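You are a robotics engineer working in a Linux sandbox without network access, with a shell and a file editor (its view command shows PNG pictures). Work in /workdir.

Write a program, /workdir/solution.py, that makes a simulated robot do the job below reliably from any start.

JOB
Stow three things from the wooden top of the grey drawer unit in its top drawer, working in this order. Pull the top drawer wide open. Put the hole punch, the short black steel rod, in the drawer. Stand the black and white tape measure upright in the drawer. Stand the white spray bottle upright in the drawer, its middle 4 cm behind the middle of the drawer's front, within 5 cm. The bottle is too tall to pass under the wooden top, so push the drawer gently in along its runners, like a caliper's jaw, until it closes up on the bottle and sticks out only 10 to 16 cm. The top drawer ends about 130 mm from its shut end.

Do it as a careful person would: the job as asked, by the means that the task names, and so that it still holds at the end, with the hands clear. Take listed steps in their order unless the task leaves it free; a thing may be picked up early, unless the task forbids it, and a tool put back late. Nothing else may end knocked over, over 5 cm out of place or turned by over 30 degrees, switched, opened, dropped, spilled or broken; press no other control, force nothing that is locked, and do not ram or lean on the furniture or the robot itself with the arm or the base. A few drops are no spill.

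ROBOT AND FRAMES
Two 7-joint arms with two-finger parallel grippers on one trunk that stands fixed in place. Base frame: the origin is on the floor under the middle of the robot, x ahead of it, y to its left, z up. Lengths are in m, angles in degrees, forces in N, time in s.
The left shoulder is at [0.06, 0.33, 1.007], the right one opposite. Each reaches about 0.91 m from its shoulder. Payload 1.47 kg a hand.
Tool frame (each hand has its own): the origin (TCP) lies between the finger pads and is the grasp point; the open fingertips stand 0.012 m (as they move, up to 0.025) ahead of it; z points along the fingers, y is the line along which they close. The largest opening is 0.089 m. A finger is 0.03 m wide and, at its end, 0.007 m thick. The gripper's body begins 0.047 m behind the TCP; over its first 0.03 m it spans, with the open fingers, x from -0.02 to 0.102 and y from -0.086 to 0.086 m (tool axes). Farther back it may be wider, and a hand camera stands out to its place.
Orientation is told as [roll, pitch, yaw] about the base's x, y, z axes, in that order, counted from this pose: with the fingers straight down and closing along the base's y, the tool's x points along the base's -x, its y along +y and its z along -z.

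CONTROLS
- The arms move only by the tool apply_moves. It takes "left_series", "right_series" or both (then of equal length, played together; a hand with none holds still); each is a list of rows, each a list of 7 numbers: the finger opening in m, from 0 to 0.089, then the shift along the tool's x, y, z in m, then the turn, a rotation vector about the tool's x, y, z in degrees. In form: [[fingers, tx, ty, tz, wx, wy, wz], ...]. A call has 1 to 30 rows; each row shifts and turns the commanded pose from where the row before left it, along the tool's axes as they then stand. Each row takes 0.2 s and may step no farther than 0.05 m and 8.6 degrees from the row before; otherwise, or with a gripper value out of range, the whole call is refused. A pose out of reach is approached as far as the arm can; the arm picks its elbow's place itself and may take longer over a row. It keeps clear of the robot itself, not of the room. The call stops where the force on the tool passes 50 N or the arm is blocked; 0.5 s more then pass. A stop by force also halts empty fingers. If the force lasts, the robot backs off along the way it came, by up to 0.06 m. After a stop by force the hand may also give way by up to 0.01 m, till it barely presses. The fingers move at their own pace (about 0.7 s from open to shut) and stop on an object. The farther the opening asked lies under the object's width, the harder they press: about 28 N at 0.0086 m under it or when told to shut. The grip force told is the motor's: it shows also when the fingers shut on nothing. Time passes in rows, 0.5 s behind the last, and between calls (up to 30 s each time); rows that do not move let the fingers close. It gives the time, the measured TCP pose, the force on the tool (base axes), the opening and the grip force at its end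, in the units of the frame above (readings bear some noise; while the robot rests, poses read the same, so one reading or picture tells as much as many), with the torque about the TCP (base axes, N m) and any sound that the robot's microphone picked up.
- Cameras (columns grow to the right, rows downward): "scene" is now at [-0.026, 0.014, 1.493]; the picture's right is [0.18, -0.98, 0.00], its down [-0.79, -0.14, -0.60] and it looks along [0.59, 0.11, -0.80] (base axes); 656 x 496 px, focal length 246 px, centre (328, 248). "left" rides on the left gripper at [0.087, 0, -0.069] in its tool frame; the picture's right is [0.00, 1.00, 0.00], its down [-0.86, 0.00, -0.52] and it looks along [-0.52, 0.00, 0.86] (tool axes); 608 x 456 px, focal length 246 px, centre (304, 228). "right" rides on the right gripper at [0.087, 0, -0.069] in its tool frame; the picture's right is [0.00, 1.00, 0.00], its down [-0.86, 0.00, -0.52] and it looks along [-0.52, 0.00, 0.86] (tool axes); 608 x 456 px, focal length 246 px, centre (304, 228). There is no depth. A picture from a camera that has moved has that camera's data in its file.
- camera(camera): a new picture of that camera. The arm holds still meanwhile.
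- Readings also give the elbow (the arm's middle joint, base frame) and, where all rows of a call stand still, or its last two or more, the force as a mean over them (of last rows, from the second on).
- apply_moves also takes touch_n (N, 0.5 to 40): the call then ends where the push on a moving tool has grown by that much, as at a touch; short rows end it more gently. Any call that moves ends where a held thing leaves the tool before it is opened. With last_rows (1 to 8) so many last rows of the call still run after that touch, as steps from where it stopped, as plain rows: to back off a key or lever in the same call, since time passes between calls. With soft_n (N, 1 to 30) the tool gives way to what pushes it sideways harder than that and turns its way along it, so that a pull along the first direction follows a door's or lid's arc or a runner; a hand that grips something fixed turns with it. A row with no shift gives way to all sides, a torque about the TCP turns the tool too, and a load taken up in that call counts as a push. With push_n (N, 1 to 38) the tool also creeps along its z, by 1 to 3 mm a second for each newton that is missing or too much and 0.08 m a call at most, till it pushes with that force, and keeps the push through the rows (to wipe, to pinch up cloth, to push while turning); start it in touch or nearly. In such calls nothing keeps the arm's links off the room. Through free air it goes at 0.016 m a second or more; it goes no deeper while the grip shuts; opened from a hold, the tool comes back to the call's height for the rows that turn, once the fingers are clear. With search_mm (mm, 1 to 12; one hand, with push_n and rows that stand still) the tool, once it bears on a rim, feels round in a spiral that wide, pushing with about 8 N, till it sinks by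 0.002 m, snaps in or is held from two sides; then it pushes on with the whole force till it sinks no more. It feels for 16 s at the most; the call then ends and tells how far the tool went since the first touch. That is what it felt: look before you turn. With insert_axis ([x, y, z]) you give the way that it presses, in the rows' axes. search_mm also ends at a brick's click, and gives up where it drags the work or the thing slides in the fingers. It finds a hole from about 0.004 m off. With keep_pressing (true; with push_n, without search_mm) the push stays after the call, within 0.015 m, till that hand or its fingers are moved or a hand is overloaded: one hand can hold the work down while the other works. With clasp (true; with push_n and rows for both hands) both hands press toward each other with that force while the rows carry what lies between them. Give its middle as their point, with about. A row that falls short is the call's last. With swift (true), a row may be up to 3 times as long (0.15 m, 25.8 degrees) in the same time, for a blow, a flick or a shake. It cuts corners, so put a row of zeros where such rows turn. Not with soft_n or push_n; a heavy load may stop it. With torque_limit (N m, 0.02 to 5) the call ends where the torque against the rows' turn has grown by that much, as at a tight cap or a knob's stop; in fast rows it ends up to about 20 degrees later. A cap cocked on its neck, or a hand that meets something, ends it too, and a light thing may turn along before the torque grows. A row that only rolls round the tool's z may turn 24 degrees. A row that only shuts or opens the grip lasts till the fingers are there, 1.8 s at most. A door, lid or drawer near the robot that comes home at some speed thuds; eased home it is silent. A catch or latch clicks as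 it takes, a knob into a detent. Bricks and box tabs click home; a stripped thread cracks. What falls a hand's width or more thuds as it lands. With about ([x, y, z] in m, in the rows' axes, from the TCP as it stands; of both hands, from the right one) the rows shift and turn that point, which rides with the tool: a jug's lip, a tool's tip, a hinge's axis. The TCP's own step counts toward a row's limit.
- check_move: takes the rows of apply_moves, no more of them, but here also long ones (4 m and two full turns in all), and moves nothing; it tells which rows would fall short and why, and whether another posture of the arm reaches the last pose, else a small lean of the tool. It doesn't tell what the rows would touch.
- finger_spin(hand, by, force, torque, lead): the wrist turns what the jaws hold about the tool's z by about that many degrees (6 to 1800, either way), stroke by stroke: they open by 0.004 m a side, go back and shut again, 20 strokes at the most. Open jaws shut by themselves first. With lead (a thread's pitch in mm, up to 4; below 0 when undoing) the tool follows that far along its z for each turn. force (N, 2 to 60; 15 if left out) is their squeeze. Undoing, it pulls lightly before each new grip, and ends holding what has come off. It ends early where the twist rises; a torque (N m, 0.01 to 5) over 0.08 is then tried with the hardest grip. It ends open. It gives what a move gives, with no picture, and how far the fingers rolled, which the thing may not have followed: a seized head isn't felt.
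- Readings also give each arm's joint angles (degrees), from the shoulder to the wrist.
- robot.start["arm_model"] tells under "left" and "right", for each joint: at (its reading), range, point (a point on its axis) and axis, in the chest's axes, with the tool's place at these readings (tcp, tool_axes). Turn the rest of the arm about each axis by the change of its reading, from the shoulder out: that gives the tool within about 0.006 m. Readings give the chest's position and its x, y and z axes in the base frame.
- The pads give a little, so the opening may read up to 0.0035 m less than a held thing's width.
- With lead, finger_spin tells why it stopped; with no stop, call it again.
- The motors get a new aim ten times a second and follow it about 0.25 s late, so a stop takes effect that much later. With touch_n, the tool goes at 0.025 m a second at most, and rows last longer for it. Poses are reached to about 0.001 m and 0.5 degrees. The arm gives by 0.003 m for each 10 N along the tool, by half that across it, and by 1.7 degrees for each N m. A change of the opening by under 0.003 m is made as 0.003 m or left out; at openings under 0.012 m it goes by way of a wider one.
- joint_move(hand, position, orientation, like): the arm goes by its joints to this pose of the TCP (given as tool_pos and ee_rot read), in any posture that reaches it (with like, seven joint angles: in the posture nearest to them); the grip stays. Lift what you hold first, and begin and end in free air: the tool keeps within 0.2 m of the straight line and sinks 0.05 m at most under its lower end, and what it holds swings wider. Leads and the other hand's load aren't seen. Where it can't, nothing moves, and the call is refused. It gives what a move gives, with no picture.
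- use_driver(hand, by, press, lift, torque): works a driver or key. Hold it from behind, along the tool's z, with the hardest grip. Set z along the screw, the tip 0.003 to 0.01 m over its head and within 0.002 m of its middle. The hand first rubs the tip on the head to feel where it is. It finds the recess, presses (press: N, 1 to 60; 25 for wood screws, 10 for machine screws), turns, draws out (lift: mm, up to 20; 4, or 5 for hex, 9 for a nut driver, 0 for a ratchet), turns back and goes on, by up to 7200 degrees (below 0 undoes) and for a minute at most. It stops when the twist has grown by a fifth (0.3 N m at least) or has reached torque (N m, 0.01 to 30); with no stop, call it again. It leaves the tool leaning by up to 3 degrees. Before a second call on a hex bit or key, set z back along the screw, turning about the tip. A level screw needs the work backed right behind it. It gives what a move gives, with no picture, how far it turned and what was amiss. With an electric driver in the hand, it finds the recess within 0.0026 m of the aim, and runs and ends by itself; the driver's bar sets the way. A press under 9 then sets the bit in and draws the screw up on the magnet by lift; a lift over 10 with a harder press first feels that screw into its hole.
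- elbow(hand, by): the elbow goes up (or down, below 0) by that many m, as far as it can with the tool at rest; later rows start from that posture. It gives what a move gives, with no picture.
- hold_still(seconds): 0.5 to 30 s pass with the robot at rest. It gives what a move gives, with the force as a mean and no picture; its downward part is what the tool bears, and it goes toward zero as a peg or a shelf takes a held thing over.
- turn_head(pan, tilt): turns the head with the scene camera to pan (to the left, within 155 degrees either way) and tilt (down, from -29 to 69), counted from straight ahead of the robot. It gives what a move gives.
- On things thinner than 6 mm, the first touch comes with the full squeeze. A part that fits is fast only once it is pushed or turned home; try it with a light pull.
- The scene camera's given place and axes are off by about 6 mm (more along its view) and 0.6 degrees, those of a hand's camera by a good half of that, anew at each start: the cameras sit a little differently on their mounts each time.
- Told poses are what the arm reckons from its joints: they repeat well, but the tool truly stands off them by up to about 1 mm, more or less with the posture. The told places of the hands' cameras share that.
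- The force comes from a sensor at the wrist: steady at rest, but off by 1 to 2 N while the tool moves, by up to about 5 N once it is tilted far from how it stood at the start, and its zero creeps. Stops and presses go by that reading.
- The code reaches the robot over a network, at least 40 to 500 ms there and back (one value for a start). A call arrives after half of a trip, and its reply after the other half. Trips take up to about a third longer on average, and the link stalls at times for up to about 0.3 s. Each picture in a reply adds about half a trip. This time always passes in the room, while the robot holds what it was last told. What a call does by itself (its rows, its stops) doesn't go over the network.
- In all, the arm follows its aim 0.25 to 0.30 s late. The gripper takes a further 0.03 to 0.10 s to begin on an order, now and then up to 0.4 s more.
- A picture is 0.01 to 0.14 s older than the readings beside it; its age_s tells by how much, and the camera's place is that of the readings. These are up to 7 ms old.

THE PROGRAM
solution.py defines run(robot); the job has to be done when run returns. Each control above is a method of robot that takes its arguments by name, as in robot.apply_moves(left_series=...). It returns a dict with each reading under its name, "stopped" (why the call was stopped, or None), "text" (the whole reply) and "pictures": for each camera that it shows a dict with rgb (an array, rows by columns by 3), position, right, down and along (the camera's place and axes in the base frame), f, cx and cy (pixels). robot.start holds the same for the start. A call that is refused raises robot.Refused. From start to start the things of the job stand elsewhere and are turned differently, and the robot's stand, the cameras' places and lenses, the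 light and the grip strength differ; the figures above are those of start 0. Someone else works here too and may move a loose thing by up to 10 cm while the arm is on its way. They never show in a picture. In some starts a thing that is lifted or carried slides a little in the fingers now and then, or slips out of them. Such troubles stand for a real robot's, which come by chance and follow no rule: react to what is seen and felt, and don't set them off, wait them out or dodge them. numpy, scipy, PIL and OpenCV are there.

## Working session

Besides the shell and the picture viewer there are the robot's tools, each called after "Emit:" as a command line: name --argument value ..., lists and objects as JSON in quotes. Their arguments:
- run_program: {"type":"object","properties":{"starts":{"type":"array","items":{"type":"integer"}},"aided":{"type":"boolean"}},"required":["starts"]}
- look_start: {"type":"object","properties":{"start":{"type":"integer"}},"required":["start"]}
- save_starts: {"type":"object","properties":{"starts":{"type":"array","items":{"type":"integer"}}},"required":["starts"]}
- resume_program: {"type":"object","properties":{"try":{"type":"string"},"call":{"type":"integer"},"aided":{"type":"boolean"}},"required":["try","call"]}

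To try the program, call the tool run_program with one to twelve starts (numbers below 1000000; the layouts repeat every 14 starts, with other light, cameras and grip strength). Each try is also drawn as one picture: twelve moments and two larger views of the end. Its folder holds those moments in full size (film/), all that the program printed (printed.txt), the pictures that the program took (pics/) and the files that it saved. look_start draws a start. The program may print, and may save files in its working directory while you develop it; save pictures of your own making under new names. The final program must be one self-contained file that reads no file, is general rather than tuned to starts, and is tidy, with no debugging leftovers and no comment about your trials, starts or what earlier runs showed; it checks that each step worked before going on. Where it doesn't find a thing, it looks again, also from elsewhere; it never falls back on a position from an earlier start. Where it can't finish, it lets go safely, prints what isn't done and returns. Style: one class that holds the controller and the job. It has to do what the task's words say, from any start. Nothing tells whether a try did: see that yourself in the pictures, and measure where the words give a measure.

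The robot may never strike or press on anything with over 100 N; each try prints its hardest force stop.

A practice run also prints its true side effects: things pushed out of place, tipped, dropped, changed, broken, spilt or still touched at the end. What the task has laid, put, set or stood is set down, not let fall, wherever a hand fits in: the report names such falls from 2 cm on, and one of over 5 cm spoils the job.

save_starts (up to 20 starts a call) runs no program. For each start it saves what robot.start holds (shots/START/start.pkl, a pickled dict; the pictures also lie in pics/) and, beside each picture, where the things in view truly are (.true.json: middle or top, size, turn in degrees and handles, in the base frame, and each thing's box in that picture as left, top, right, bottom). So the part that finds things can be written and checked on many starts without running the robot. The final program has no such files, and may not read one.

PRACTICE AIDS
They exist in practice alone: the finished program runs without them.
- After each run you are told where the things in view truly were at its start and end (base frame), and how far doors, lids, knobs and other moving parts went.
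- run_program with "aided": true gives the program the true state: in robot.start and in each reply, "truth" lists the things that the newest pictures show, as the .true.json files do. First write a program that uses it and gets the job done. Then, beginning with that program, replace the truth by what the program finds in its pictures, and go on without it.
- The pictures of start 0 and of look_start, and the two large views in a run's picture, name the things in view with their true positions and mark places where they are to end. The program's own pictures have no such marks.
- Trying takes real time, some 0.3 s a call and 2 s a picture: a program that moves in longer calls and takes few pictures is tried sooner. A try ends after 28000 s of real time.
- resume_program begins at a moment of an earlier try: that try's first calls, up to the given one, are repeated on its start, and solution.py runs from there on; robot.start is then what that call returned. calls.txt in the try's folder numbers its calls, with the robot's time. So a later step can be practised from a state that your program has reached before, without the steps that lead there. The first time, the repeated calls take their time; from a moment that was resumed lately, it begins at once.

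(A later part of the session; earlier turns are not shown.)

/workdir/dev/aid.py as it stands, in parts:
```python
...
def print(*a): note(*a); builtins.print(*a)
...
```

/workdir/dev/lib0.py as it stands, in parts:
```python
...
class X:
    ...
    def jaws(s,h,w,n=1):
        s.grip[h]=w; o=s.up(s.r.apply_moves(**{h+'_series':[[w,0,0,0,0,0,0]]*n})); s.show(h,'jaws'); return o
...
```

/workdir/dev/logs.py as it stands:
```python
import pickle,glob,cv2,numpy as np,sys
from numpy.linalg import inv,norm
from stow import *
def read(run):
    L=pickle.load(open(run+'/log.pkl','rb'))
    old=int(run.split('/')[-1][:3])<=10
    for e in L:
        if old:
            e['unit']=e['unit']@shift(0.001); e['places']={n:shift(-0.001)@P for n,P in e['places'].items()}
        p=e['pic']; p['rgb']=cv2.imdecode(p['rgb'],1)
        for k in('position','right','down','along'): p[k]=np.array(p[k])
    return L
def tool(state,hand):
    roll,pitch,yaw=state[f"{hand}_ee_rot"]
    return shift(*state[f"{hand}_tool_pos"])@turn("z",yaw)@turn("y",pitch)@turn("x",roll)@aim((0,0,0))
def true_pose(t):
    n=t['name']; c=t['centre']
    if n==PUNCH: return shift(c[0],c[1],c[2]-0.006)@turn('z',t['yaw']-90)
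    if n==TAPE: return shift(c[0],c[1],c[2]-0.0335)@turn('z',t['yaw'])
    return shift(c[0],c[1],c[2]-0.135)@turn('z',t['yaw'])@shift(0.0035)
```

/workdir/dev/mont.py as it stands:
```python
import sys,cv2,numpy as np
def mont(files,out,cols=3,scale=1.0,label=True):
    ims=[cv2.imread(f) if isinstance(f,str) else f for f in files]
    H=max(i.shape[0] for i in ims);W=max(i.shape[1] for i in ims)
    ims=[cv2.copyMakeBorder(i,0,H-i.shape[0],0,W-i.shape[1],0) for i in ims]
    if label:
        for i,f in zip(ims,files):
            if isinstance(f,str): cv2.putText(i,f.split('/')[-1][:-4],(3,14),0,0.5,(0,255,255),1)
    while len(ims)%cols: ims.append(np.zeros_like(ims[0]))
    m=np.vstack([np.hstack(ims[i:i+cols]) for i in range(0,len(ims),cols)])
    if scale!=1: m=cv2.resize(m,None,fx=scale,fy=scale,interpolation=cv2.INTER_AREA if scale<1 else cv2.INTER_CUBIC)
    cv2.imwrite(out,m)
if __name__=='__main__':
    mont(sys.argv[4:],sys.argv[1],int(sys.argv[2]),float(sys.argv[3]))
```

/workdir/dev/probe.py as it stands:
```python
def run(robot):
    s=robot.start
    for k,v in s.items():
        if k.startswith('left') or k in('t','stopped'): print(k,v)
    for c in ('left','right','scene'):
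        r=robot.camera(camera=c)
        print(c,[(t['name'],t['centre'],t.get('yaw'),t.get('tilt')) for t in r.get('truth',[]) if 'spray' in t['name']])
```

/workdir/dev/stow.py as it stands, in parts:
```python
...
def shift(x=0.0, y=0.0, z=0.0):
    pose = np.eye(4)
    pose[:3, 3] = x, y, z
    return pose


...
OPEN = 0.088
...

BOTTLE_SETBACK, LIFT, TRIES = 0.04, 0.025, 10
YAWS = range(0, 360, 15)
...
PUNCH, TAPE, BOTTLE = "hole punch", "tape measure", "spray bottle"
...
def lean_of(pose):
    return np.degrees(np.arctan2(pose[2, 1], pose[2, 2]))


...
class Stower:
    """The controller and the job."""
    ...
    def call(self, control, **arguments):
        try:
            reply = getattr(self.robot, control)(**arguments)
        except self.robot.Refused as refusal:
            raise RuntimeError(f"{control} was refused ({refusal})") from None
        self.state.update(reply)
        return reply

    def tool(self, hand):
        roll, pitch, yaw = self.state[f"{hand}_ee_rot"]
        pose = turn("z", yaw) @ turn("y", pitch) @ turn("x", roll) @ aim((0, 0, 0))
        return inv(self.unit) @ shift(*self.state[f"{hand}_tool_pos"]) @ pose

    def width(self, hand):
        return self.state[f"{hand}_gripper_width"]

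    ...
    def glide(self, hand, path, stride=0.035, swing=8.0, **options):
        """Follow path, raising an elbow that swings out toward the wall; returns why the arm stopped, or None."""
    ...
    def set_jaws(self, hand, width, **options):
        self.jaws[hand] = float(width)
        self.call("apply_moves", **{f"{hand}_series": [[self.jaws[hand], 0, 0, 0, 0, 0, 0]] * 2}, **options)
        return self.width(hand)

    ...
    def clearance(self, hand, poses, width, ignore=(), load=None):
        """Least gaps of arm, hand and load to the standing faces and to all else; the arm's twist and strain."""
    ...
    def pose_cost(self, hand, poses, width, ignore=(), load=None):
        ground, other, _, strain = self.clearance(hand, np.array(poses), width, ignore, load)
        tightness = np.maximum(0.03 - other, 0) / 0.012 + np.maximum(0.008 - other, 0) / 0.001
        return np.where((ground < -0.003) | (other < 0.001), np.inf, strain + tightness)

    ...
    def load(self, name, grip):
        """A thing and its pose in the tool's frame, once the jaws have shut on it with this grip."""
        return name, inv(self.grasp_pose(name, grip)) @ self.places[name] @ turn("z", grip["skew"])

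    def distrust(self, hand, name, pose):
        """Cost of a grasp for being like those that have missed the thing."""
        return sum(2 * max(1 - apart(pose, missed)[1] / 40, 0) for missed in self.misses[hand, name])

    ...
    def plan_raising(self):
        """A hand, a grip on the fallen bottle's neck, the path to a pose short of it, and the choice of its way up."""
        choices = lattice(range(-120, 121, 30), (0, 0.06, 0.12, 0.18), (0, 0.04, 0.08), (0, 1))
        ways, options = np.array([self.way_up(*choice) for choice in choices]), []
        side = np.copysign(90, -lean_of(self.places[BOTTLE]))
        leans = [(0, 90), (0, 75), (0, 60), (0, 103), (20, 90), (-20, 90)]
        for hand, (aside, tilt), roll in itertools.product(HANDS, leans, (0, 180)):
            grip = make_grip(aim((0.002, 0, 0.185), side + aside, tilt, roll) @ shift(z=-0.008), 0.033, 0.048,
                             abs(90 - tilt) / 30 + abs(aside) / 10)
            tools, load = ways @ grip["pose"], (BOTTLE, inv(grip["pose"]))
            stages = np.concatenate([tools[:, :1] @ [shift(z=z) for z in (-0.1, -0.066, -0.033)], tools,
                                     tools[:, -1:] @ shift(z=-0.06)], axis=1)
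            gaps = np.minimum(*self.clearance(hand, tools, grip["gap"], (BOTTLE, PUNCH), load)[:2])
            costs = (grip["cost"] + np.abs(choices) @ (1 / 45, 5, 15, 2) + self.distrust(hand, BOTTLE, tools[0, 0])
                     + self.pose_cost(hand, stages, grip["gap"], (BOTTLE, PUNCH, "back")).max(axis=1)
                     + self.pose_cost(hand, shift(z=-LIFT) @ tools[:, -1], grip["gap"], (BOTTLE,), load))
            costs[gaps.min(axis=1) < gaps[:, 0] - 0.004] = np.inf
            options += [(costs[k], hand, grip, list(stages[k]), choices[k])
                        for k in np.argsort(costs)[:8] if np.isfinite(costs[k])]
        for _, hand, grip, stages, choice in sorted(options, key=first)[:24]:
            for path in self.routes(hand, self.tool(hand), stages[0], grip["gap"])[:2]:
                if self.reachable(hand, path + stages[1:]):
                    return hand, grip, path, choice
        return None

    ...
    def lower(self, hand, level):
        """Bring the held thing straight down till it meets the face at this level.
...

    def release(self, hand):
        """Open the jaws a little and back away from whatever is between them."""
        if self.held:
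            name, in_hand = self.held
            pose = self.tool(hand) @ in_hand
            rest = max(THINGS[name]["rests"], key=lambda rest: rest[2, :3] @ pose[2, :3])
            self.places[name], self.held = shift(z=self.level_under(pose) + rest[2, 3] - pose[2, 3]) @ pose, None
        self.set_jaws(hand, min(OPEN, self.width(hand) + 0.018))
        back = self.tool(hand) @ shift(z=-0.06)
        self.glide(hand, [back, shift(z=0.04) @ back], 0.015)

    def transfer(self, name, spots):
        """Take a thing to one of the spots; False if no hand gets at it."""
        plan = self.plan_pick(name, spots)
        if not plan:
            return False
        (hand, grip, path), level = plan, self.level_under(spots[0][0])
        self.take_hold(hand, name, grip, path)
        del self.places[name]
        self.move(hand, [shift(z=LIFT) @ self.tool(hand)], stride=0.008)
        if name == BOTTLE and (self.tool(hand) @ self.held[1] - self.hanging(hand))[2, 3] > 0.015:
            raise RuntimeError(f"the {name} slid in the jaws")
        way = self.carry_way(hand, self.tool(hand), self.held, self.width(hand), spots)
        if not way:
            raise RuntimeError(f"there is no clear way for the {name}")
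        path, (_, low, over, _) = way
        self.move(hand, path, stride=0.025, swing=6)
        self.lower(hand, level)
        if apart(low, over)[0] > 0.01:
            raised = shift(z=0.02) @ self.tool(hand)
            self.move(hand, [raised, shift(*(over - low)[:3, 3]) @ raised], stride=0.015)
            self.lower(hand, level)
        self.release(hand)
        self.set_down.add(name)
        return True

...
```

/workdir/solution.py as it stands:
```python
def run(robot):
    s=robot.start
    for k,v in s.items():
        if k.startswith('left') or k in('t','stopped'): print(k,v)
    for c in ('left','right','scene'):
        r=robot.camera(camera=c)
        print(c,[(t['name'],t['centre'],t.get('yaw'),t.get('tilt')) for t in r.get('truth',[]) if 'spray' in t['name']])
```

```bash
cd /workdir/dev; cat > probe2.py <<'E'

def run(robot):
    s=Stower(robot); s.unit=shift(0.54,-0.05,0.895); s.jaws['left']=0.0
    def show(tag):
        r=s.call('camera',camera='right')
        print(tag,r['t'] if 't' in r else '',s.state['left_tool_pos'],s.state['left_force'],s.width('left'),[(t['centre'],t.get('yaw'),t.get('tilt')) for t in r.get('truth',[]) if t['name']==BOTTLE])
    show('start'); s.call('camera',camera='left'); s.call('camera',camera='scene')
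    h='left'
    s.set_jaws(h,min(OPEN,s.width(h)+0.018)); show('opened'); s.call('camera',camera='left')
    back=s.tool(h)@shift(z=-0.06)
    s.glide(h,[back],0.015); show('back'); s.call('camera',camera='left')
    s.glide(h,[shift(z=0.04)@back],0.015); show('up'); s.call('camera',camera='left')
E
cat stow.py probe2.py > ../solution.py
```

```text
(no output)
```

Emit:
resume_program --try "030_start202" --call 184 --aided true

```text
start 202: the program ran to its end; ended at 331 s after 12 calls; force stops 0; side effects: none; picture: runs/036_start202/film.png
truly, at the start (base frame, m): top drawer middle [0.775, -0.05, 0.779], slid to 0.0 (shut 0.0, open 0.475); hole punch middle [0.648, -0.053, 0.901], turned 180.0 degrees; tape measure middle [0.77, -0.068, 0.928], turned 19.0 degrees; spray bottle middle [0.677, 0.182, 1.03], turned 158.0 degrees; spray bottle trigger middle [0.711, 0.168, 1.12], turned to -0.0 degrees (shut 0.0, open 20.0)
truly, at the end (base frame, m): top drawer middle [0.377, -0.05, 0.779], slid to 0.3977 (shut 0.0, open 0.475); hole punch middle [0.54, -0.153, 0.767], turned -46.0 degrees; top drawer inside top [0.443, -0.05, 0.76], turned -90.0 degrees; tape measure middle [0.305, 0.062, 0.794], turned 6.0 degrees; spray bottle middle [0.469, 0.092, 0.895], turned 156.0 degrees; spray bottle trigger middle [0.502, 0.077, 0.986], turned to -0.0 degrees (shut 0.0, open 20.0)
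truly, parts that move: top drawer slides from 0 (shut) to 475 (open) mm: 0 at the start, 0 to 397.7 on the way, 397.7 at the end; spray bottle trigger turns from 0 (shut) to 20 (open) degrees: -0 at the start, -0 to -0 on the way, -0 at the end
start  [0.4744, 0.1142, 0.9526] [-0.7, 0.0, -4.9] 0.0307 [([0.472, 0.101, 0.896], 154.0, 4)]
opened  [0.4737, 0.1143, 0.9529] [-0.9, 0.1, 0.3] 0.048 [([0.469, 0.092, 0.895], 156.0, 0)]
back  [0.4844, 0.1551, 0.9515] [-27.8, -15.9, 5.4] 0.048 [([0.469, 0.092, 0.895], 156.0, 0)]
up  [0.5095, 0.1829, 0.9893] [-0.5, 0.2, -0.4] 0.048 [([0.469, 0.092, 0.895], 156.0, 0)]
```

```bash
cd /workdir/dev; cp probe.py ../solution.py
```

```text
(no output)
```

Emit:
resume_program --try "030_start202" --call 192 --aided true

```text
start 202: the program ran to its end; ended at 343 s after 3 calls; force stops 0; side effects: none; picture: runs/037_start202/film.png
truly, at the start (base frame, m): top drawer middle [0.775, -0.05, 0.779], slid to 0.0 (shut 0.0, open 0.475); hole punch middle [0.648, -0.053, 0.901], turned 180.0 degrees; tape measure middle [0.77, -0.068, 0.928], turned 19.0 degrees; spray bottle middle [0.677, 0.182, 1.03], turned 158.0 degrees; spray bottle trigger middle [0.711, 0.168, 1.12], turned to -0.0 degrees (shut 0.0, open 20.0)
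truly, at the end (base frame, m): top drawer middle [0.377, -0.05, 0.779], slid to 0.3977 (shut 0.0, open 0.475); hole punch middle [0.54, -0.153, 0.767], turned -46.0 degrees; top drawer inside top [0.443, -0.05, 0.76], turned -90.0 degrees; tape measure middle [0.305, 0.062, 0.794], turned 6.0 degrees; spray bottle middle [0.468, 0.091, 0.895], turned 156.0 degrees; spray bottle trigger middle [0.501, 0.076, 0.986], turned to -0.0 degrees (shut 0.0, open 20.0)
truly, parts that move: top drawer slides from 0 (shut) to 475 (open) mm: 0 at the start, 0 to 397.7 on the way, 397.7 at the end; spray bottle trigger turns from 0 (shut) to 20 (open) degrees: -0 at the start, -0 to -0 on the way, -0 at the end
stopped None
t 341.6
left_tool_pos [0.3001, 0.3801, 1.2]
left_ee_rot [0.0, -27.9, -45.0]
left_force [-0.1, 0.0, 0.4]
left_wrist_torque [-0.01, 0.0, 0.01]
left_gripper_width 0.0881
left_grip_force 0.0
left_joint angles [-2.2, -52.0, -16.6, 123.4, 10.8, 92.5, 122.6]
left_elbow [-0.1399, 0.337, 1.227]
left [('spray bottle', [0.468, 0.091, 0.895], 156.0, 0), ('spray bottle trigger', [0.501, 0.076, 0.986], None, None)]
right [('spray bottle', [0.468, 0.091, 0.895], 156.0, 0), ('spray bottle trigger', [0.501, 0.076, 0.986], None, None)]
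scene [('spray bottle', [0.468, 0.091, 0.895], 156.0, 0), ('spray bottle trigger', [0.501, 0.076, 0.986], None, None)]
```

```bash
cd /workdir/dev; cp stow.py ../solution.py; ls ../runs/030_start202/film; grep -l "plan_raising" *.py; cat r1.py | head -60; cat fake.py | head -60
```

```text
00_0s.png
01_38s.png
02_109s.png
03_163s.png
04_229s.png
05_302s.png
06_419s.png
07_495s.png
08_605s.png
09_720s.png
10_925s.png
11_1024s.png
aid.py
f1.py
q2.py
stow.py
stow_v5.py
stow_v6.py
stow_v7.py
stow_v8.py
from pv import *
for run in sorted(glob.glob('../runs/017_*')):
    L=read(run); ks=[k for k,e in enumerate(L) if e['tag']=='LOAD'][:1]
    for k in ks:
        e=L[k]; S=ctx(e); hand=e['cam']; start=S.tool(hand)
        pl=S.placings(hand,start,S.held,S.width(hand),S.spots_in_drawer(BOTTLE))
        for c,st in pl[:2]:
            R=S.routes(hand,start,st[0],S.width(hand),(BOTTLE,'back'),S.held)
            print(run[8:],hand,'cost %.1f'%c,np.round((st[0]@S.held[1])[:2,3],2),len(R))
            for p in R[:1]:
                B=np.array([start]+p)@S.held[1]; print('    ',' '.join('%.2f,%.2f,%.2f/%d'%(*b[:3,3],np.degrees(np.arctan2(b[1,0],b[0,0]))) for b in B[[0,3,6,9]]),'| tw',np.round(S.posture(hand,np.array([start]+p))[2]).astype(int).tolist(),np.round(S.posture(hand,np.array([start]+p))[3],1).max())
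from logs import *
import stow
class Fake:
    def __init__(s,start): s.start=start
    def check_move(s,**k): return {'text':'every row is in reach'}
def at(run,idx=-1):
    L=pickle.load(open(run+'/log.pkl','rb')); e=L[idx]
    st=pickle.load(open('../shots/0/start.pkl','rb')); S=Stower(Fake(st)); S.state.update(e['state']); S.unit=e['unit']; S.opening=e['opening']; S.places=dict(e['places'])
    return S
```

```bash
cd /workdir/dev; cat q2.py; cat f1.py | head -40; cat pv.py | head -40
```

```text
from fake import *
import time,importlib
from multiprocessing import Pool
np.set_printoptions(precision=3,suppress=True,linewidth=200)
M=importlib.import_module(sys.argv[1]) if len(sys.argv)>1 else stow
def mk(s):
    S0=at(f'../runs/021_start{s}'); S=M.Stower(S0.robot); S.__dict__.update(S0.__dict__); S.places=pickle.load(open(f'../runs/021_start{s}/log.pkl','rb'))[-1]['places']; return S
BASE={s:mk(s) for s in (2,3,5,6)}
def one(k):
    r=np.random.default_rng(k); S=BASE[(3,6)[k%2]]
    S.places={PUNCH:shift(-0.13,0.13,FLOOR_LEVEL)@turn('z',90),TAPE:shift(-0.13,-0.13,FLOOR_LEVEL)@turn('z',r.uniform(0,180))}
    for _ in range(500):
        yaw=r.choice([90,-90])+r.normal()*35
        P=shift(r.uniform(S.inner_face(),0.05),r.normal()*0.08,FLOOR_LEVEL)@turn('z',yaw)@tipped(r.choice([90,-90]))
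        pts=carry_points(P,np.vstack([p for _,p in THINGS[BOTTLE]['parts']]))
        if pts[:,0].min()>S.inner_face() and abs(pts[:,1]).max()<INNER_HALF_WIDTH and pts[:,0].max()<0.06 and norm(pts[:,:2]-S.places[TAPE][:2,3],axis=1).min()>0.035: break
    S.places[BOTTLE]=P; p=S.plan_raising(); q=p
    if not p: S.places.pop(TAPE); q=S.plan_raising()
    return k,bool(p),bool(q),P[:2,3].round(2).tolist(),P[:2,2].round(2).tolist(),round(S.inner_face(),2),q and (q[0],list(q[3]))
if __name__=='__main__':
    for s,S in BASE.items():
        t=time.time(); p=S.plan_raising(); print(s,p and (p[0],p[1]['cost'],p[3]),round(time.time()-t,1))
    with Pool(2) as p: R=p.map(one,range(60))
    print(sum(r[1] for r in R),sum(r[2] for r in R),len(R))
    for r in R:
        if not r[2] and M is stow: print(r)
from pv import *
import time
L=read('../runs/'+sys.argv[1]); k=int(sys.argv[2]); n=sys.argv[3] if len(sys.argv)>3 else 'b'; n={'b':BOTTLE,'t':TAPE,'p':PUNCH}[n]; S=None
for e in L[k:k+3]: S=ctx(e,S)
V=[view(S,e) for e in L[k:k+3]]; t=time.time()
sc,P=S.search([S.without_others(v,n) for v in V],n); print(sc,np.round(P,3),lean_of(P),time.time()-t,S.agreement(V,n,P)); print(e['truth'].get(n), (S.unit@P@shift(-0.0035,0,0.135))[:3,3])
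ims=[]
for v in V:
    c=S.project(v,carry_points(P,np.array([[0,0,0.13 if n==BOTTLE else 0.02]])))[0][0].astype(int); x0,y0=np.maximum(c-80,0); box=(x0,y0,x0+160,y0+160)
    ims.append(overlay(S,v,{n:P},3,box))
for v in V:
    c=S.project(v,carry_points(P,np.array([[0,0,0.13 if n==BOTTLE else 0.02]])))[0][0].astype(int); x0,y0=np.maximum(c-80,0); box=(x0,y0,x0+160,y0+160)
    ims.append(overlay(S,v,{},3,box))
mont(ims,'/tmp/a.png',3)
if n==BOTTLE and P[2,2]<0.99:
    S.places[n]=P; t=time.time(); p=S.plan_raising(); print(p and (p[0],np.round(p[1],2),p[3]),time.time()-t)
from fake import *
from mont import mont
START=pickle.load(open('../shots/0/start.pkl','rb'))
def ctx(e,S=None):
    S=S or Stower(Fake(START)); S.state.update(e['state']); S.unit=e['unit'].copy(); S.opening=e['opening']; S.places=dict(e['places']); S.held=e['held']
    return S
def view(S,e,align=False): 
    v=S.prepare(S.make_view(e["cam"],e["pic"])); v['rgb']=e['pic']['rgb']; return v
def classes(v):
    sh=v['colours']; im=sh[0][...,None]*[80,160,200]+sh[1][...,None]*[230,230,230]+sh[3][...,None]*[0,0,255]
    im[v['hidden']]=im[v['hidden']]*0.5+[100,30,0]
    return im.astype(np.uint8)
def overlay(S,v,poses,k=1,box=None,im=None):
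    im=(v['rgb'][:,:,::-1] if im is None else im).copy()
    x0,y0,x1,y1=box or (0,0,im.shape[1],im.shape[0])
    im=cv2.resize(im[y0:y1,x0:x1],None,fx=k,fy=k,interpolation=cv2.INTER_CUBIC)
    def poly(pts,col):
        o=S.outline(v,pts)
        if o is not None: cv2.polylines(im,[np.int32(((o/16+0.5-[x0,y0])*k-0.5)*16)],True,col,1,cv2.LINE_AA,4)
    poly(TOP_POINTS,(255,0,0)); poly(lattice(np.linspace(S.inner_face(),0.1,9),np.linspace(-1,1,9)*INNER_HALF_WIDTH,(WALL_TOP,)),(0,255,255))
    for n,P in poses.items():
        for paint,pts in THINGS[n]['parts']: poly(carry_points(P,pts),{ORANGE:(255,255,0),WHITE:(0,200,0),BLACK:(255,0,255),STREAK:(255,0,255)}.get(paint,(128,128,0)))
    return im
def truths(S,e): return {n:inv(S.unit)@true_pose(t) for n,t in e['truth'].items() if n in THINGS}
```

```bash
cd /workdir/dev; python - <<'E'
s=open('stow.py').read()
old='''            stages = np.concatenate([tools[:, :1] @ [shift(z=z) for z in (-0.1, -0.066, -0.033)], tools,
                                     tools[:, -1:] @ shift(z=-0.06)], axis=1)
            gaps = np.minimum(*self.clearance(hand, tools, grip["gap"], (BOTTLE, PUNCH), load)[:2])
            costs = (grip["cost"] + np.abs(choices) @ (1 / 45, 5, 15, 2) + self.distrust(hand, BOTTLE, tools[0, 0])
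                     + self.pose_cost(hand, stages, grip["gap"], (BOTTLE, PUNCH, "back")).max(axis=1)
                     + self.pose_cost(hand, shift(z=-LIFT) @ tools[:, -1], grip["gap"], (BOTTLE,), load))
'''
new='''            rest = shift(z=-LIFT) @ tools[:, -1:]
            stages = np.concatenate([tools[:, :1] @ [shift(z=z) for z in (-0.1, -0.066, -0.033)], tools,
                                     rest @ [shift(z=-share * NECK_RETREAT) for share in (0.5, 1)]], axis=1)
            gaps = np.minimum(*self.clearance(hand, tools, grip["gap"], (BOTTLE, PUNCH), load)[:2])
            costs = (grip["cost"] + way_costs + self.distrust(hand, BOTTLE, tools[0, 0])
                     + self.pose_cost(hand, stages, grip["gap"], (BOTTLE, PUNCH, "back")).max(axis=1)
                     + self.pose_cost(hand, rest[:, 0], grip["gap"], (BOTTLE,), load))
'''
assert old in s; s=s.replace(old,new)
old='''        side = np.copysign(90, -lean_of(self.places[BOTTLE]))
'''
new='''        way_costs = np.abs(choices) @ (1 / 45, 5, 15, 2) + 25 * np.maximum(np.abs(ways[:, -1, 1, 3]) - 0.1, 0)
        side = np.copysign(90, -lean_of(self.places[BOTTLE]))
'''
assert old in s; s=s.replace(old,new)
old='''    def release(self, hand):
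'''
new='''    def release(self, hand, retreat=0.06):
'''
assert old in s; s=s.replace(old,new)
old='''        back = self.tool(hand) @ shift(z=-0.06)
        self.glide(hand, [back'''
new='''        back = self.tool(hand) @ shift(z=-retreat)
        self.glide(hand, [back'''
assert old in s; s=s.replace(old,new)
old='''        self.lower(hand, level)
        self.release(hand)
        return True
'''
new='''        self.lower(hand, level)
        self.release(hand, NECK_RETREAT)
        return True
'''
assert old in s; s=s.replace(old,new)
s=s.replace("BOTTLE_SETBACK, LIFT, TRIES = 0.04, 0.025, 10","BOTTLE_SETBACK, LIFT, NECK_RETREAT, TRIES = 0.04, 0.025, 0.09, 10")
open('stow.py','w').write(s)
E
export OMP_NUM_THREADS=1 OPENBLAS_NUM_THREADS=1; timeout 500 python q2.py
```

```text
2 None 1.8
3 ('right', 0.0, array([-60.  ,   0.12,   0.04,   0.  ])) 1.8
5 ('left', 0.5, array([60.  ,  0.18,  0.  ,  0.  ])) 1.8
6 ('left', 0.0, array([30.  ,  0.18,  0.  ,  0.  ])) 1.8
46 51 60
(2, False, False, [-0.23, 0.14], [0.97, -0.25], np.float64(-0.29), None)
(8, False, False, [-0.22, 0.02], [0.89, 0.46], np.float64(-0.29), None)
(17, False, False, [-0.24, 0.01], [1.0, 0.01], np.float64(-0.34), None)
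(27, False, False, [0.0, -0.09], [-0.17, 0.99], np.float64(-0.34), None)
(30, False, False, [-0.24, 0.04], [0.99, 0.11], np.float64(-0.29), None)
(41, False, False, [-0.24, 0.04], [0.99, -0.17], np.float64(-0.34), None)
(46, False, False, [-0.22, 0.08], [0.87, 0.5], np.float64(-0.29), None)
(50, False, False, [-0.22, -0.04], [0.96, 0.27], np.float64(-0.29), None)
(56, False, False, [-0.2, 0.04], [0.86, 0.52], np.float64(-0.29), None)
```

```bash
cd /workdir/dev; export OMP_NUM_THREADS=1 OPENBLAS_NUM_THREADS=1; timeout 500 python q2.py stow_v8
```

```text
2 None 2.0
3 ('right', 0.0, array([-60.  ,   0.12,   0.  ,   0.  ])) 2.7
5 ('left', 0.5, array([30.  ,  0.18,  0.  ,  0.  ])) 2.9
6 ('left', 0.0, array([30.  ,  0.12,  0.  ,  0.  ])) 3.0
48 53 60
```

```bash
cd /workdir/dev; python mkres.py 029_start2 -1 PUNCH,TAPE; python - <<'E'
import re
s=open('../solution.py').read()
s=re.sub(r"self\.unit=np\.array\(\[\[1\.0.*?\]\]\); self\.opening=[0-9.]+","self.unit=shift(0.5398,-0.0525,0.895); self.opening=0.395",s)
open('../solution.py','w').write(s)
E
tail -9 ../solution.py | head -3 | cut -c1-200
```

```text
    def find_unit(self):
        self.lasttruth={}; self.unit=shift(0.5398,-0.0525,0.895); self.opening=0.395; self.ajar=self.unit_touched=True
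        self.call('hold_still',seconds=0.5); self.set_down={PUNCH,TAPE} or set()
```

Emit:
resume_program --try "030_start202" --call 146 --aided true

```text
start 202: the program ran to its end; ended at 445 s after 106 calls; force stops 0; side effects: none; picture: runs/038_start202/film.png
truly, at the start (base frame, m): top drawer middle [0.775, -0.05, 0.779], slid to 0.0 (shut 0.0, open 0.475); hole punch middle [0.648, -0.053, 0.901], turned 180.0 degrees; tape measure middle [0.77, -0.068, 0.928], turned 19.0 degrees; spray bottle middle [0.677, 0.182, 1.03], turned 158.0 degrees; spray bottle trigger middle [0.711, 0.168, 1.12], turned to -0.0 degrees (shut 0.0, open 20.0)
truly, at the end (base frame, m): top drawer middle [0.648, -0.05, 0.779], slid to 0.1266 (shut 0.0, open 0.475); tape measure middle [0.576, 0.062, 0.794], turned 6.0 degrees; spray bottle middle [0.513, -0.053, 0.895], turned 90.0 degrees; spray bottle trigger middle [0.512, -0.09, 0.986], turned to -0.0 degrees (shut 0.0, open 20.0)
truly, parts that move: top drawer slides from 0 (shut) to 475 (open) mm: 0 at the start, 0 to 398 on the way, 126.6 at the end; spray bottle trigger turns from 0 (shut) to 20 (open) degrees: -0 at the start, -0 to -0 on the way, -0 at the end; second drawer slides from 0 (shut) to 475 (open) mm: 0 at the start, 0 to 0 on the way, 0 at the end; third drawer slides from 0 (shut) to 475 (open) mm: 0 at the start, 0 to 0 on the way, 0 at the end
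The job is done.
```

```bash
cd /workdir/dev; grep -v CHECK ../runs/038_start202/log.txt | awk '/RAISE/,/PLAN spray/' | cut -c1-220
```

```text
RAISE ('left', [0.0, 0.97, -0.26], array([0.  , 0.12, 0.  , 0.  ])) lean -90.0
  293.4 l n12  [-0.1931, 0.2866, 0.2011] F [-0.3, -0.6, 0.0] M [0.06, -0.03, 0.0] w 0.0475 q [32, -27, -22, 120, 11, 95, 65] st 0.0 
  296.6 l n12  [-0.1474, 0.1386, 0.0989] F [0.2, -0.1, -0.3] M [0.05, 0.06, -0.02] w 0.0475 q [48, 4, -13, 105, 2, 89, 4] st 0.0 
  299.8 l n12  [-0.1014, -0.0085, -0.0041] F [0.3, -0.8, -0.6] M [0.12, 0.06, 0.01] w 0.0475 q [54, 23, -3, 97, -13, 66, -55] st 0.0 
INSPECT 6 spray lean -90 tilt91 centre e[0, -5, 0] sc 212.3 ag 0.85 mv 4 before [0, -9, 0]
  302.7 l n3  [-0.0969, 0.0063, -0.05] F [0.1, -0.3, 0.0] M [0.03, 0.03, 0.0] w 0.0475 q [52, 25, -3, 103, -13, 59, -55] st 0.0 
INSPECT 9 spray lean -90 tilt91 centre e[-1, -4, 0] sc 241.9 ag 0.86 mv 1 before [0, -5, 0]
  305.6 l n2  [-0.0985, 0.0072, -0.0514] F [-0.2, -0.5, 0.1] M [0.05, -0.02, -0.02] w 0.0475 q [52, 25, -3, 104, -13, 58, -54] st 0.0 
  308.5 l n10 {'touch_n': 3.0} [-0.0941, 0.0194, -0.1] F [0.0, -0.4, -0.4] M [0.08, 0.0, -0.01] w 0.0475 q [51, 29, -4, 106, -14, 52, -54] st 0.0 
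INSPECT 12 spray lean -90 tilt91 centre e[-2, -4, 0] sc 290.9 ag 0.78 mv 1 before [-1, -4, 0]
  311.9 l n2  [-0.0941, 0.0191, -0.0996] F [-0.7, -0.5, 0.8] M [0.06, 0.03, 0.02] w 0.0329 q [51, 29, -4, 106, -14, 52, -54] st 0.0 
  318.9 l n30  [-0.0669, 0.0876, 0.0664] F [-0.7, -0.3, -7.7] M [-0.1, 0.01, 0.09] w 0.0312 q [10, 14, 2, 114, 60, 77, -127] st 0.0 
  320.9 l n6  [-0.0553, 0.1154, 0.0766] F [-0.5, -0.2, -7.8] M [0.09, -0.02, 0.06] w 0.0312 q [6, 21, -1, 111, 67, 92, -135] st 0.0 
LOAD 15 spray@[-0.056, 0.107, -0.116] e[5, 2, 3] -0° tilt2 up1.0 seen tilt 2.4 sc 379.1 ag 0.83 mv 6 nominal [5, 3, 8] -0° tilt2 up1.0
  323.6 l n2  [-0.0557, 0.115, 0.0761] F [-0.8, 0.4, -7.2] M [0.16, -0.06, 0.15] w 0.0312 q [5, 22, 0, 111, 69, 93, -136] st 0.0 
  325.4 l n7 {'touch_n': 2.5} [-0.0553, 0.1142, 0.0599] F [-0.8, 0.4, -4.4] M [0.12, -0.07, 0.2] w 0.0312 q [5, 24, 0, 111, 68, 93, -138] st 0.0 stopped in row 6 (left hand): TOUCH
  326.9 l n2  [-0.056, 0.1148, 0.0603] F [-0.3, 0.4, 0.4] M [0.02, -0.01, 0.08] w 0.0488 q [5, 24, 0, 111, 68, 93, -138] st 0.0 
  329.8 l n10  [-0.0228, 0.1964, 0.1198] F [-0.9, 0.1, 0.8] M [0.1, -0.04, 0.14] w 0.0488 q [-2, 24, -3, 100, 63, 105, -132] st 0.0 
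  333.4 l n12  [-0.0794, 0.3172, 0.2192] F [0.3, 0.2, 0.2] M [-0.06, 0.03, -0.03] w 0.0881 q [-18, -43, 14, 143, 43, 49, -54] st 0.0 
  336.7 l n12  [-0.1592, 0.3747, 0.2621] F [0.0, 0.1, 0.3] M [-0.01, 0.0, -0.02] w 0.0881 q [-56, -43, 35, 113, 20, 97, 28] st 0.0 
  340.0 l n12  [-0.2386, 0.4329, 0.304] F [0.1, -0.3, 0.0] M [0.02, 0.02, 0.01] w 0.0881 q [-79, -50, 14, 118, 41, 117, 81] st 0.0 
  JM left 342.4 [-2.2, -52.1, -16.7, 123.6, 10.9, 92.5, 122.4] None
SURVEY 18 open 0.3950/0.3977 hole @[-0.006, -0.11, -0.135] e[-6, -9, -1] 1° tilt89 up1.0 | tape @[-0.239, 0.115, -0.135] e[-4, 1, -1] -2° tilt1 up1.0 | spray@[-0.061, 0.098, -0.135] e[0, -4, 0] 1° tilt0 up1.0 ['spra 185'
PLAN spray bottle left z [0.0, -0.01, -1.0] x [0.94, -0.35, 0.0] [0.0, 0.0, 0.255] 0.027 skew 0 cpu 1.3
```

```bash
cd /workdir/dev; cp stow.py stow_v9.py; cp stow.py ../solution.py; awk 'length>120' ../solution.py | wc -l; md5sum ../solution.py
```

```text
0
75bacc8dc2538d93595c12b0db0f9ba9  ../solution.py
```

Emit:
run_program --starts '[308,309,310,311,312,313,314,315,316,317,318,319]'

```text
start 308: the program ran to its end; ended at 340 s after 197 calls; force stops 0; side effects: none; picture: runs/039_start308/film.png
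truly, at the start (base frame, m): top drawer middle [0.775, -0.05, 0.779], slid to 0.0 (shut 0.0, open 0.475); hole punch middle [0.648, -0.053, 0.901], turned 180.0 degrees; tape measure middle [0.794, -0.032, 0.928], turned 16.0 degrees; spray bottle middle [0.674, 0.178, 1.03], turned 98.0 degrees; spray bottle trigger middle [0.68, 0.142, 1.12], turned to -0.0 degrees (shut 0.0, open 20.0)
truly, at the end (base frame, m): top drawer middle [0.652, -0.05, 0.779], slid to 0.1231 (shut 0.0, open 0.475); spray bottle middle [0.513, -0.055, 0.895], turned 90.0 degrees; spray bottle trigger middle [0.512, -0.092, 0.986], turned to -0.0 degrees (shut 0.0, open 20.0)
truly, parts that move: top drawer slides from 0 (shut) to 475 (open) mm: 0 at the start, 0 to 394.5 on the way, 123.1 at the end; spray bottle trigger turns from 0 (shut) to 20 (open) degrees: -0 at the start, -0 to -0 on the way, -0 at the end; second drawer slides from 0 (shut) to 475 (open) mm: 0 at the start, 0 to 0 on the way, 0 at the end; third drawer slides from 0 (shut) to 475 (open) mm: 0 at the start, 0 to 0 on the way, 0 at the end
Trouble: the right hand did not arrive: stopped in row 8 (right hand): the held thing left the tool.
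The job is done.

start 309: the program ran to its end; ended at 311 s after 170 calls; force stops 0; side effects: none; picture: runs/039_start309/film.png
truly, at the start (base frame, m): top drawer middle [0.725, -0.05, 0.779], slid to 0.0 (shut 0.0, open 0.475); hole punch middle [0.598, -0.053, 0.901], turned 180.0 degrees; tape measure middle [0.806, -0.082, 0.928], turned -74.0 degrees; spray bottle middle [0.656, 0.121, 1.03], turned -46.0 degrees; spray bottle trigger middle [0.631, 0.147, 1.12], turned to -0.0 degrees (shut 0.0, open 20.0)
truly, at the end (base frame, m): top drawer middle [0.602, -0.05, 0.779], slid to 0.1232 (shut 0.0, open 0.475); tape measure middle [0.6, -0.177, 0.794], turned -148.0 degrees; spray bottle middle [0.463, -0.049, 0.895], turned -89.0 degrees
truly, parts that move: top drawer slides from 0 (shut) to 475 (open) mm: 0 at the start, 0 to 344.8 on the way, 123.2 at the end; spray bottle trigger turns from 0 (shut) to 20 (open) degrees: -0 at the start, -0 to -0 on the way, -0 at the end; second drawer slides from 0 (shut) to 475 (open) mm: 0 at the start, 0 to 0 on the way, 0 at the end; third drawer slides from 0 (shut) to 475 (open) mm: 0 at the start, 0 to 0 on the way, 0 at the end
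The job is done.

start 310: the program ran to its end; ended at 406 s after 212 calls; force stops 0; side effects: none; picture: runs/039_start310/film.png
truly, at the start (base frame, m): top drawer middle [0.775, 0.0, 0.779], slid to 0.0 (shut 0.0, open 0.475); hole punch middle [0.648, -0.003, 0.901], turned 180.0 degrees; tape measure middle [0.792, -0.072, 0.928], turned 158.0 degrees; spray bottle middle [0.716, 0.136, 1.03], turned -93.0 degrees; spray bottle trigger middle [0.718, 0.173, 1.12], turned to -0.0 degrees (shut 0.0, open 20.0)
truly, at the end (base frame, m): top drawer middle [0.652, 0.0, 0.779], slid to 0.1226 (shut 0.0, open 0.475); spray bottle middle [0.51, -0.005, 0.895], turned 86.0 degrees
truly, parts that move: top drawer slides from 0 (shut) to 475 (open) mm: 0 at the start, 0 to 395.1 on the way, 122.6 at the end; spray bottle trigger turns from 0 (shut) to 20 (open) degrees: -0 at the start, -0 to -0 on the way, -0 at the end; second drawer slides from 0 (shut) to 475 (open) mm: 0 at the start, 0 to 0 on the way, 0 at the end; third drawer slides from 0 (shut) to 475 (open) mm: 0 at the start, 0 to 0 on the way, 0 at the end
Trouble: the right hand did not arrive: out of reach.
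The job is done.

start 311: the program ran to its end; ended at 306 s after 171 calls; force stops 0; side effects: none; picture: runs/039_start311/film.png
truly, at the start (base frame, m): top drawer middle [0.725, -0.05, 0.779], slid to 0.0 (shut 0.0, open 0.475); hole punch middle [0.598, -0.053, 0.901], turned 180.0 degrees; tape measure middle [0.819, -0.09, 0.928], turned 170.0 degrees; spray bottle middle [0.638, 0.154, 1.03], turned -84.0 degrees; spray bottle trigger middle [0.634, 0.191, 1.12], turned to -0.0 degrees (shut 0.0, open 20.0)
truly, at the end (base frame, m): top drawer middle [0.599, -0.05, 0.779], slid to 0.1257 (shut 0.0, open 0.475); spray bottle middle [0.463, -0.046, 0.895], turned -90.0 degrees
truly, parts that move: top drawer slides from 0 (shut) to 475 (open) mm: 0 at the start, 0 to 345.7 on the way, 125.7 at the end; spray bottle trigger turns from 0 (shut) to 20 (open) degrees: -0 at the start, -0 to -0 on the way, -0 at the end; second drawer slides from 0 (shut) to 475 (open) mm: 0 at the start, 0 to 0 on the way, 0 at the end; third drawer slides from 0 (shut) to 475 (open) mm: 0 at the start, 0 to 0 on the way, 0 at the end
The job is done.

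start 312: the program ran to its end; ended at 303 s after 182 calls; force stops 0; side effects: none; picture: runs/039_start312/film.png
truly, at the start (base frame, m): top drawer middle [0.775, 0.0, 0.779], slid to 0.0 (shut 0.0, open 0.475); hole punch middle [0.648, -0.003, 0.901], turned 180.0 degrees; tape measure middle [0.838, 0.003, 0.928], turned -134.0 degrees; spray bottle middle [0.66, 0.21, 1.03], turned 38.0 degrees; spray bottle trigger middle [0.631, 0.187, 1.12], turned to -0.0 degrees (shut 0.0, open 20.0)
truly, at the end (base frame, m): top drawer middle [0.65, 0.0, 0.779], slid to 0.1251 (shut 0.0, open 0.475); spray bottle middle [0.513, 0.002, 0.895], turned -90.0 degrees
truly, parts that move: top drawer slides from 0 (shut) to 475 (open) mm: 0 at the start, 0 to 394.8 on the way, 125.1 at the end; spray bottle trigger turns from 0 (shut) to 20 (open) degrees: -0 at the start, -0 to -0 on the way, -0 at the end; second drawer slides from 0 (shut) to 475 (open) mm: 0 at the start, 0 to 0 on the way, 0 at the end; third drawer slides from 0 (shut) to 475 (open) mm: 0 at the start, 0 to 0 on the way, 0 at the end
The job is done.

start 313: the program ran to its end; ended at 318 s after 170 calls; force stops 0; side effects: none; picture: runs/039_start313/film.png
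truly, at the start (base frame, m): top drawer middle [0.725, -0.05, 0.779], slid to 0.0 (shut 0.0, open 0.475); hole punch middle [0.598, -0.053, 0.901], turned 180.0 degrees; tape measure middle [0.739, -0.131, 0.928], turned 1.0 degrees; spray bottle middle [0.634, 0.177, 1.03], turned 66.0 degrees; spray bottle trigger middle [0.619, 0.144, 1.12], turned to -0.0 degrees (shut 0.0, open 20.0)
truly, at the end (base frame, m): top drawer middle [0.601, -0.05, 0.779], slid to 0.1242 (shut 0.0, open 0.475); spray bottle middle [0.463, -0.045, 0.895], turned -90.0 degrees
truly, parts that move: top drawer slides from 0 (shut) to 475 (open) mm: 0 at the start, 0 to 345.1 on the way, 124.2 at the end; spray bottle trigger turns from 0 (shut) to 20 (open) degrees: -0 at the start, -0 to -0 on the way, -0 at the end; second drawer slides from 0 (shut) to 475 (open) mm: 0 at the start, 0 to 0 on the way, 0 at the end; third drawer slides from 0 (shut) to 475 (open) mm: 0 at the start, 0 to 0 on the way, 0 at the end
The job is done.

start 314: the program ran to its end; ended at 297 s after 174 calls; force stops 0; side effects: none; picture: runs/039_start314/film.png
truly, at the start (base frame, m): top drawer middle [0.775, -0.05, 0.779], slid to 0.0 (shut 0.0, open 0.475); hole punch middle [0.648, -0.053, 0.901], turned 180.0 degrees; tape measure middle [0.77, -0.067, 0.928], turned 19.0 degrees; spray bottle middle [0.677, 0.182, 1.03], turned 158.0 degrees; spray bottle trigger middle [0.711, 0.168, 1.12], turned to -0.0 degrees (shut 0.0, open 20.0)
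truly, at the end (base frame, m): top drawer middle [0.649, -0.05, 0.779], slid to 0.1264 (shut 0.0, open 0.475); spray bottle middle [0.513, -0.052, 0.895], turned 90.0 degrees; spray bottle trigger middle [0.512, -0.089, 0.986], turned to -0.0 degrees (shut 0.0, open 20.0)
truly, parts that move: top drawer slides from 0 (shut) to 475 (open) mm: 0 at the start, 0 to 394.9 on the way, 126.4 at the end; spray bottle trigger turns from 0 (shut) to 20 (open) degrees: -0 at the start, -0 to -0 on the way, -0 at the end; second drawer slides from 0 (shut) to 475 (open) mm: 0 at the start, 0 to 0 on the way, 0 at the end; third drawer slides from 0 (shut) to 475 (open) mm: 0 at the start, 0 to 0 on the way, 0 at the end
The job is done.

start 315: the program ran to its end; ended at 296 s after 168 calls; force stops 0; side effects: none; picture: runs/039_start315/film.png
truly, at the start (base frame, m): top drawer middle [0.775, -0.05, 0.779], slid to 0.0 (shut 0.0, open 0.475); hole punch middle [0.648, -0.053, 0.901], turned 180.0 degrees; tape measure middle [0.728, 0.033, 0.928], turned -18.0 degrees; spray bottle middle [0.699, 0.209, 1.03], turned 126.0 degrees
truly, at the end (base frame, m): top drawer middle [0.65, -0.05, 0.779], slid to 0.1255 (shut 0.0, open 0.475); spray bottle middle [0.513, -0.054, 0.895], turned 90.0 degrees; spray bottle trigger middle [0.512, -0.091, 0.986], turned to -0.0 degrees (shut 0.0, open 20.0)
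truly, parts that move: top drawer slides from 0 (shut) to 475 (open) mm: 0 at the start, 0 to 394.2 on the way, 125.5 at the end; spray bottle trigger turns from 0 (shut) to 20 (open) degrees: -0 at the start, -0 to -0 on the way, -0 at the end; second drawer slides from 0 (shut) to 475 (open) mm: 0 at the start, 0 to 0 on the way, 0 at the end; third drawer slides from 0 (shut) to 475 (open) mm: 0 at the start, 0 to 0 on the way, 0 at the end
The job is done.

start 316: the program ran to its end; ended at 334 s after 175 calls; force stops 0; side effects: none; picture: runs/039_start316/film.png
truly, at the start (base frame, m): top drawer middle [0.775, -0.1, 0.779], slid to 0.0 (shut 0.0, open 0.475); hole punch middle [0.648, -0.103, 0.901], turned 180.0 degrees; tape measure middle [0.68, -0.246, 0.928], turned 107.0 degrees; spray bottle middle [0.737, -0.039, 1.03], turned 97.0 degrees; spray bottle trigger middle [0.741, -0.075, 1.12], turned to -0.0 degrees (shut 0.0, open 20.0)
truly, at the end (base frame, m): top drawer middle [0.65, -0.1, 0.779], slid to 0.1252 (shut 0.0, open 0.475); spray bottle middle [0.513, -0.105, 0.895], turned 90.0 degrees; spray bottle trigger middle [0.512, -0.141, 0.986], turned to -0.0 degrees (shut 0.0, open 20.0)
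truly, parts that move: top drawer slides from 0 (shut) to 475 (open) mm: 0 at the start, 0 to 394.8 on the way, 125.2 at the end; spray bottle trigger turns from 0 (shut) to 20 (open) degrees: -0 at the start, -0 to -0 on the way, -0 at the end; second drawer slides from 0 (shut) to 475 (open) mm: 0 at the start, 0 to 0 on the way, 0 at the end; third drawer slides from 0 (shut) to 475 (open) mm: 0 at the start, 0 to 0 on the way, 0 at the end
The job is done.

start 317: the program ran to its end; ended at 355 s after 174 calls; force stops 0; side effects: none; picture: runs/039_start317/film.png
truly, at the start (base frame, m): top drawer middle [0.775, 0.0, 0.779], slid to 0.0 (shut 0.0, open 0.475); hole punch middle [0.648, -0.003, 0.901], turned 180.0 degrees; tape measure middle [0.69, -0.151, 0.928], turned 123.0 degrees; spray bottle middle [0.742, 0.247, 1.03], turned 42.0 degrees
truly, at the end (base frame, m): top drawer middle [0.653, 0.0, 0.779], slid to 0.1217 (shut 0.0, open 0.475); tape measure middle [0.624, -0.129, 0.794], turned 120.0 degrees; spray bottle middle [0.513, 0.012, 0.895], turned -90.0 degrees; spray bottle trigger middle [0.513, 0.048, 0.986], turned to -0.0 degrees (shut 0.0, open 20.0)
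truly, parts that move: top drawer slides from 0 (shut) to 475 (open) mm: 0 at the start, 0 to 394 on the way, 121.7 at the end; spray bottle trigger turns from 0 (shut) to 20 (open) degrees: -0 at the start, -0 to -0 on the way, -0 at the end; second drawer slides from 0 (shut) to 475 (open) mm: 0 at the start, 0 to 0 on the way, 0 at the end; third drawer slides from 0 (shut) to 475 (open) mm: 0 at the start, 0 to 0 on the way, 0 at the end
The job is done.

start 318: the program ran to its end; ended at 436 s after 224 calls; force stops 0; side effects: none; picture: runs/039_start318/film.png
truly, at the start (base frame, m): top drawer middle [0.775, -0.05, 0.779], slid to 0.0 (shut 0.0, open 0.475); hole punch middle [0.648, -0.053, 0.901], turned 180.0 degrees; tape measure middle [0.754, -0.073, 0.928], turned -89.0 degrees; spray bottle middle [0.709, 0.07, 1.03], turned -108.0 degrees; spray bottle trigger middle [0.72, 0.105, 1.12], turned to -0.0 degrees (shut 0.0, open 20.0)
truly, at the end (base frame, m): top drawer middle [0.651, -0.05, 0.779], slid to 0.1245 (shut 0.0, open 0.475); tape measure middle [0.622, 0.08, 0.794], turned -60.0 degrees; spray bottle middle [0.513, -0.046, 0.895], turned -90.0 degrees
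truly, parts that move: top drawer slides from 0 (shut) to 475 (open) mm: 0 at the start, 0 to 395.9 on the way, 124.5 at the end; spray bottle trigger turns from 0 (shut) to 20 (open) degrees: -0 at the start, -0 to -0 on the way, -0 at the end; second drawer slides from 0 (shut) to 475 (open) mm: 0 at the start, 0 to 0 on the way, 0 at the end; third drawer slides from 0 (shut) to 475 (open) mm: 0 at the start, 0 to 0 on the way, 0 at the end
The job is done.

start 319: the program ran to its end; ended at 501 s after 276 calls; force stops 0; side effects: none; picture: runs/039_start319/film.png
truly, at the start (base frame, m): top drawer middle [0.725, -0.05, 0.779], slid to 0.0 (shut 0.0, open 0.475); hole punch middle [0.598, -0.053, 0.901], turned 180.0 degrees; tape measure middle [0.803, 0.131, 0.928], turned 70.0 degrees; spray bottle middle [0.601, 0.061, 1.03], turned 12.0 degrees; spray bottle trigger middle [0.565, 0.053, 1.12], turned to -0.0 degrees (shut 0.0, open 20.0)
truly, at the end (base frame, m): top drawer middle [0.601, -0.05, 0.779], slid to 0.1241 (shut 0.0, open 0.475); spray bottle middle [0.462, -0.053, 0.895], turned 90.0 degrees; spray bottle trigger middle [0.462, -0.089, 0.986], turned to -0.0 degrees (shut 0.0, open 20.0)
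truly, parts that move: top drawer slides from 0 (shut) to 475 (open) mm: 0 at the start, 0 to 344.4 on the way, 124.1 at the end; spray bottle trigger turns from 0 (shut) to 20 (open) degrees: -0 at the start, -0 to -0 on the way, -0 at the end; second drawer slides from 0 (shut) to 475 (open) mm: 0 at the start, 0 to 0 on the way, 0 at the end; third drawer slides from 0 (shut) to 475 (open) mm: 0 at the start, 0 to 0 on the way, 0 at the end
Trouble: the right hand did not arrive: stopped in row 1 (right hand): the held thing left the tool.
Trouble: the spray bottle slid in the jaws.
The job is done.
```

```bash
cd /workdir/dev; cat > ver.py <<'E'
import sys,glob,json,cv2,numpy as np,os
tiles=[]
for d in sorted(glob.glob(f'../runs/{sys.argv[1]}_*')):
    sc=sorted(glob.glob(d+'/pics/*_scene.png'))
    f=sc[-2]; j=json.load(open(f[:-4]+'.json')); im=cv2.imread(f)
    p=np.array([0.38,-0.04,0.8])-j['position']; z=p@j['along']; u=int(j['cx']+j['f']*(p@j['right'])/z); v=int(j['cy']+j['f']*(p@j['down'])/z)
    im=cv2.copyMakeBorder(im,100,100,100,100,0)[v+100-115:v+100+85,u+100-125:u+100+125]
    im=cv2.resize(im,None,fx=2,fy=2,interpolation=cv2.INTER_CUBIC); cv2.putText(im,d.split('_')[-1]+' '+os.path.basename(f),(5,20),0,0.6,(0,255,255),2); tiles.append(im)
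while len(tiles)%4: tiles.append(0*tiles[0])
cv2.imwrite('ver.png',np.vstack([np.hstack(tiles[i:i+4]) for i in range(0,len(tiles),4)]))
E
python ver.py 039
```

```text
(no output)
```

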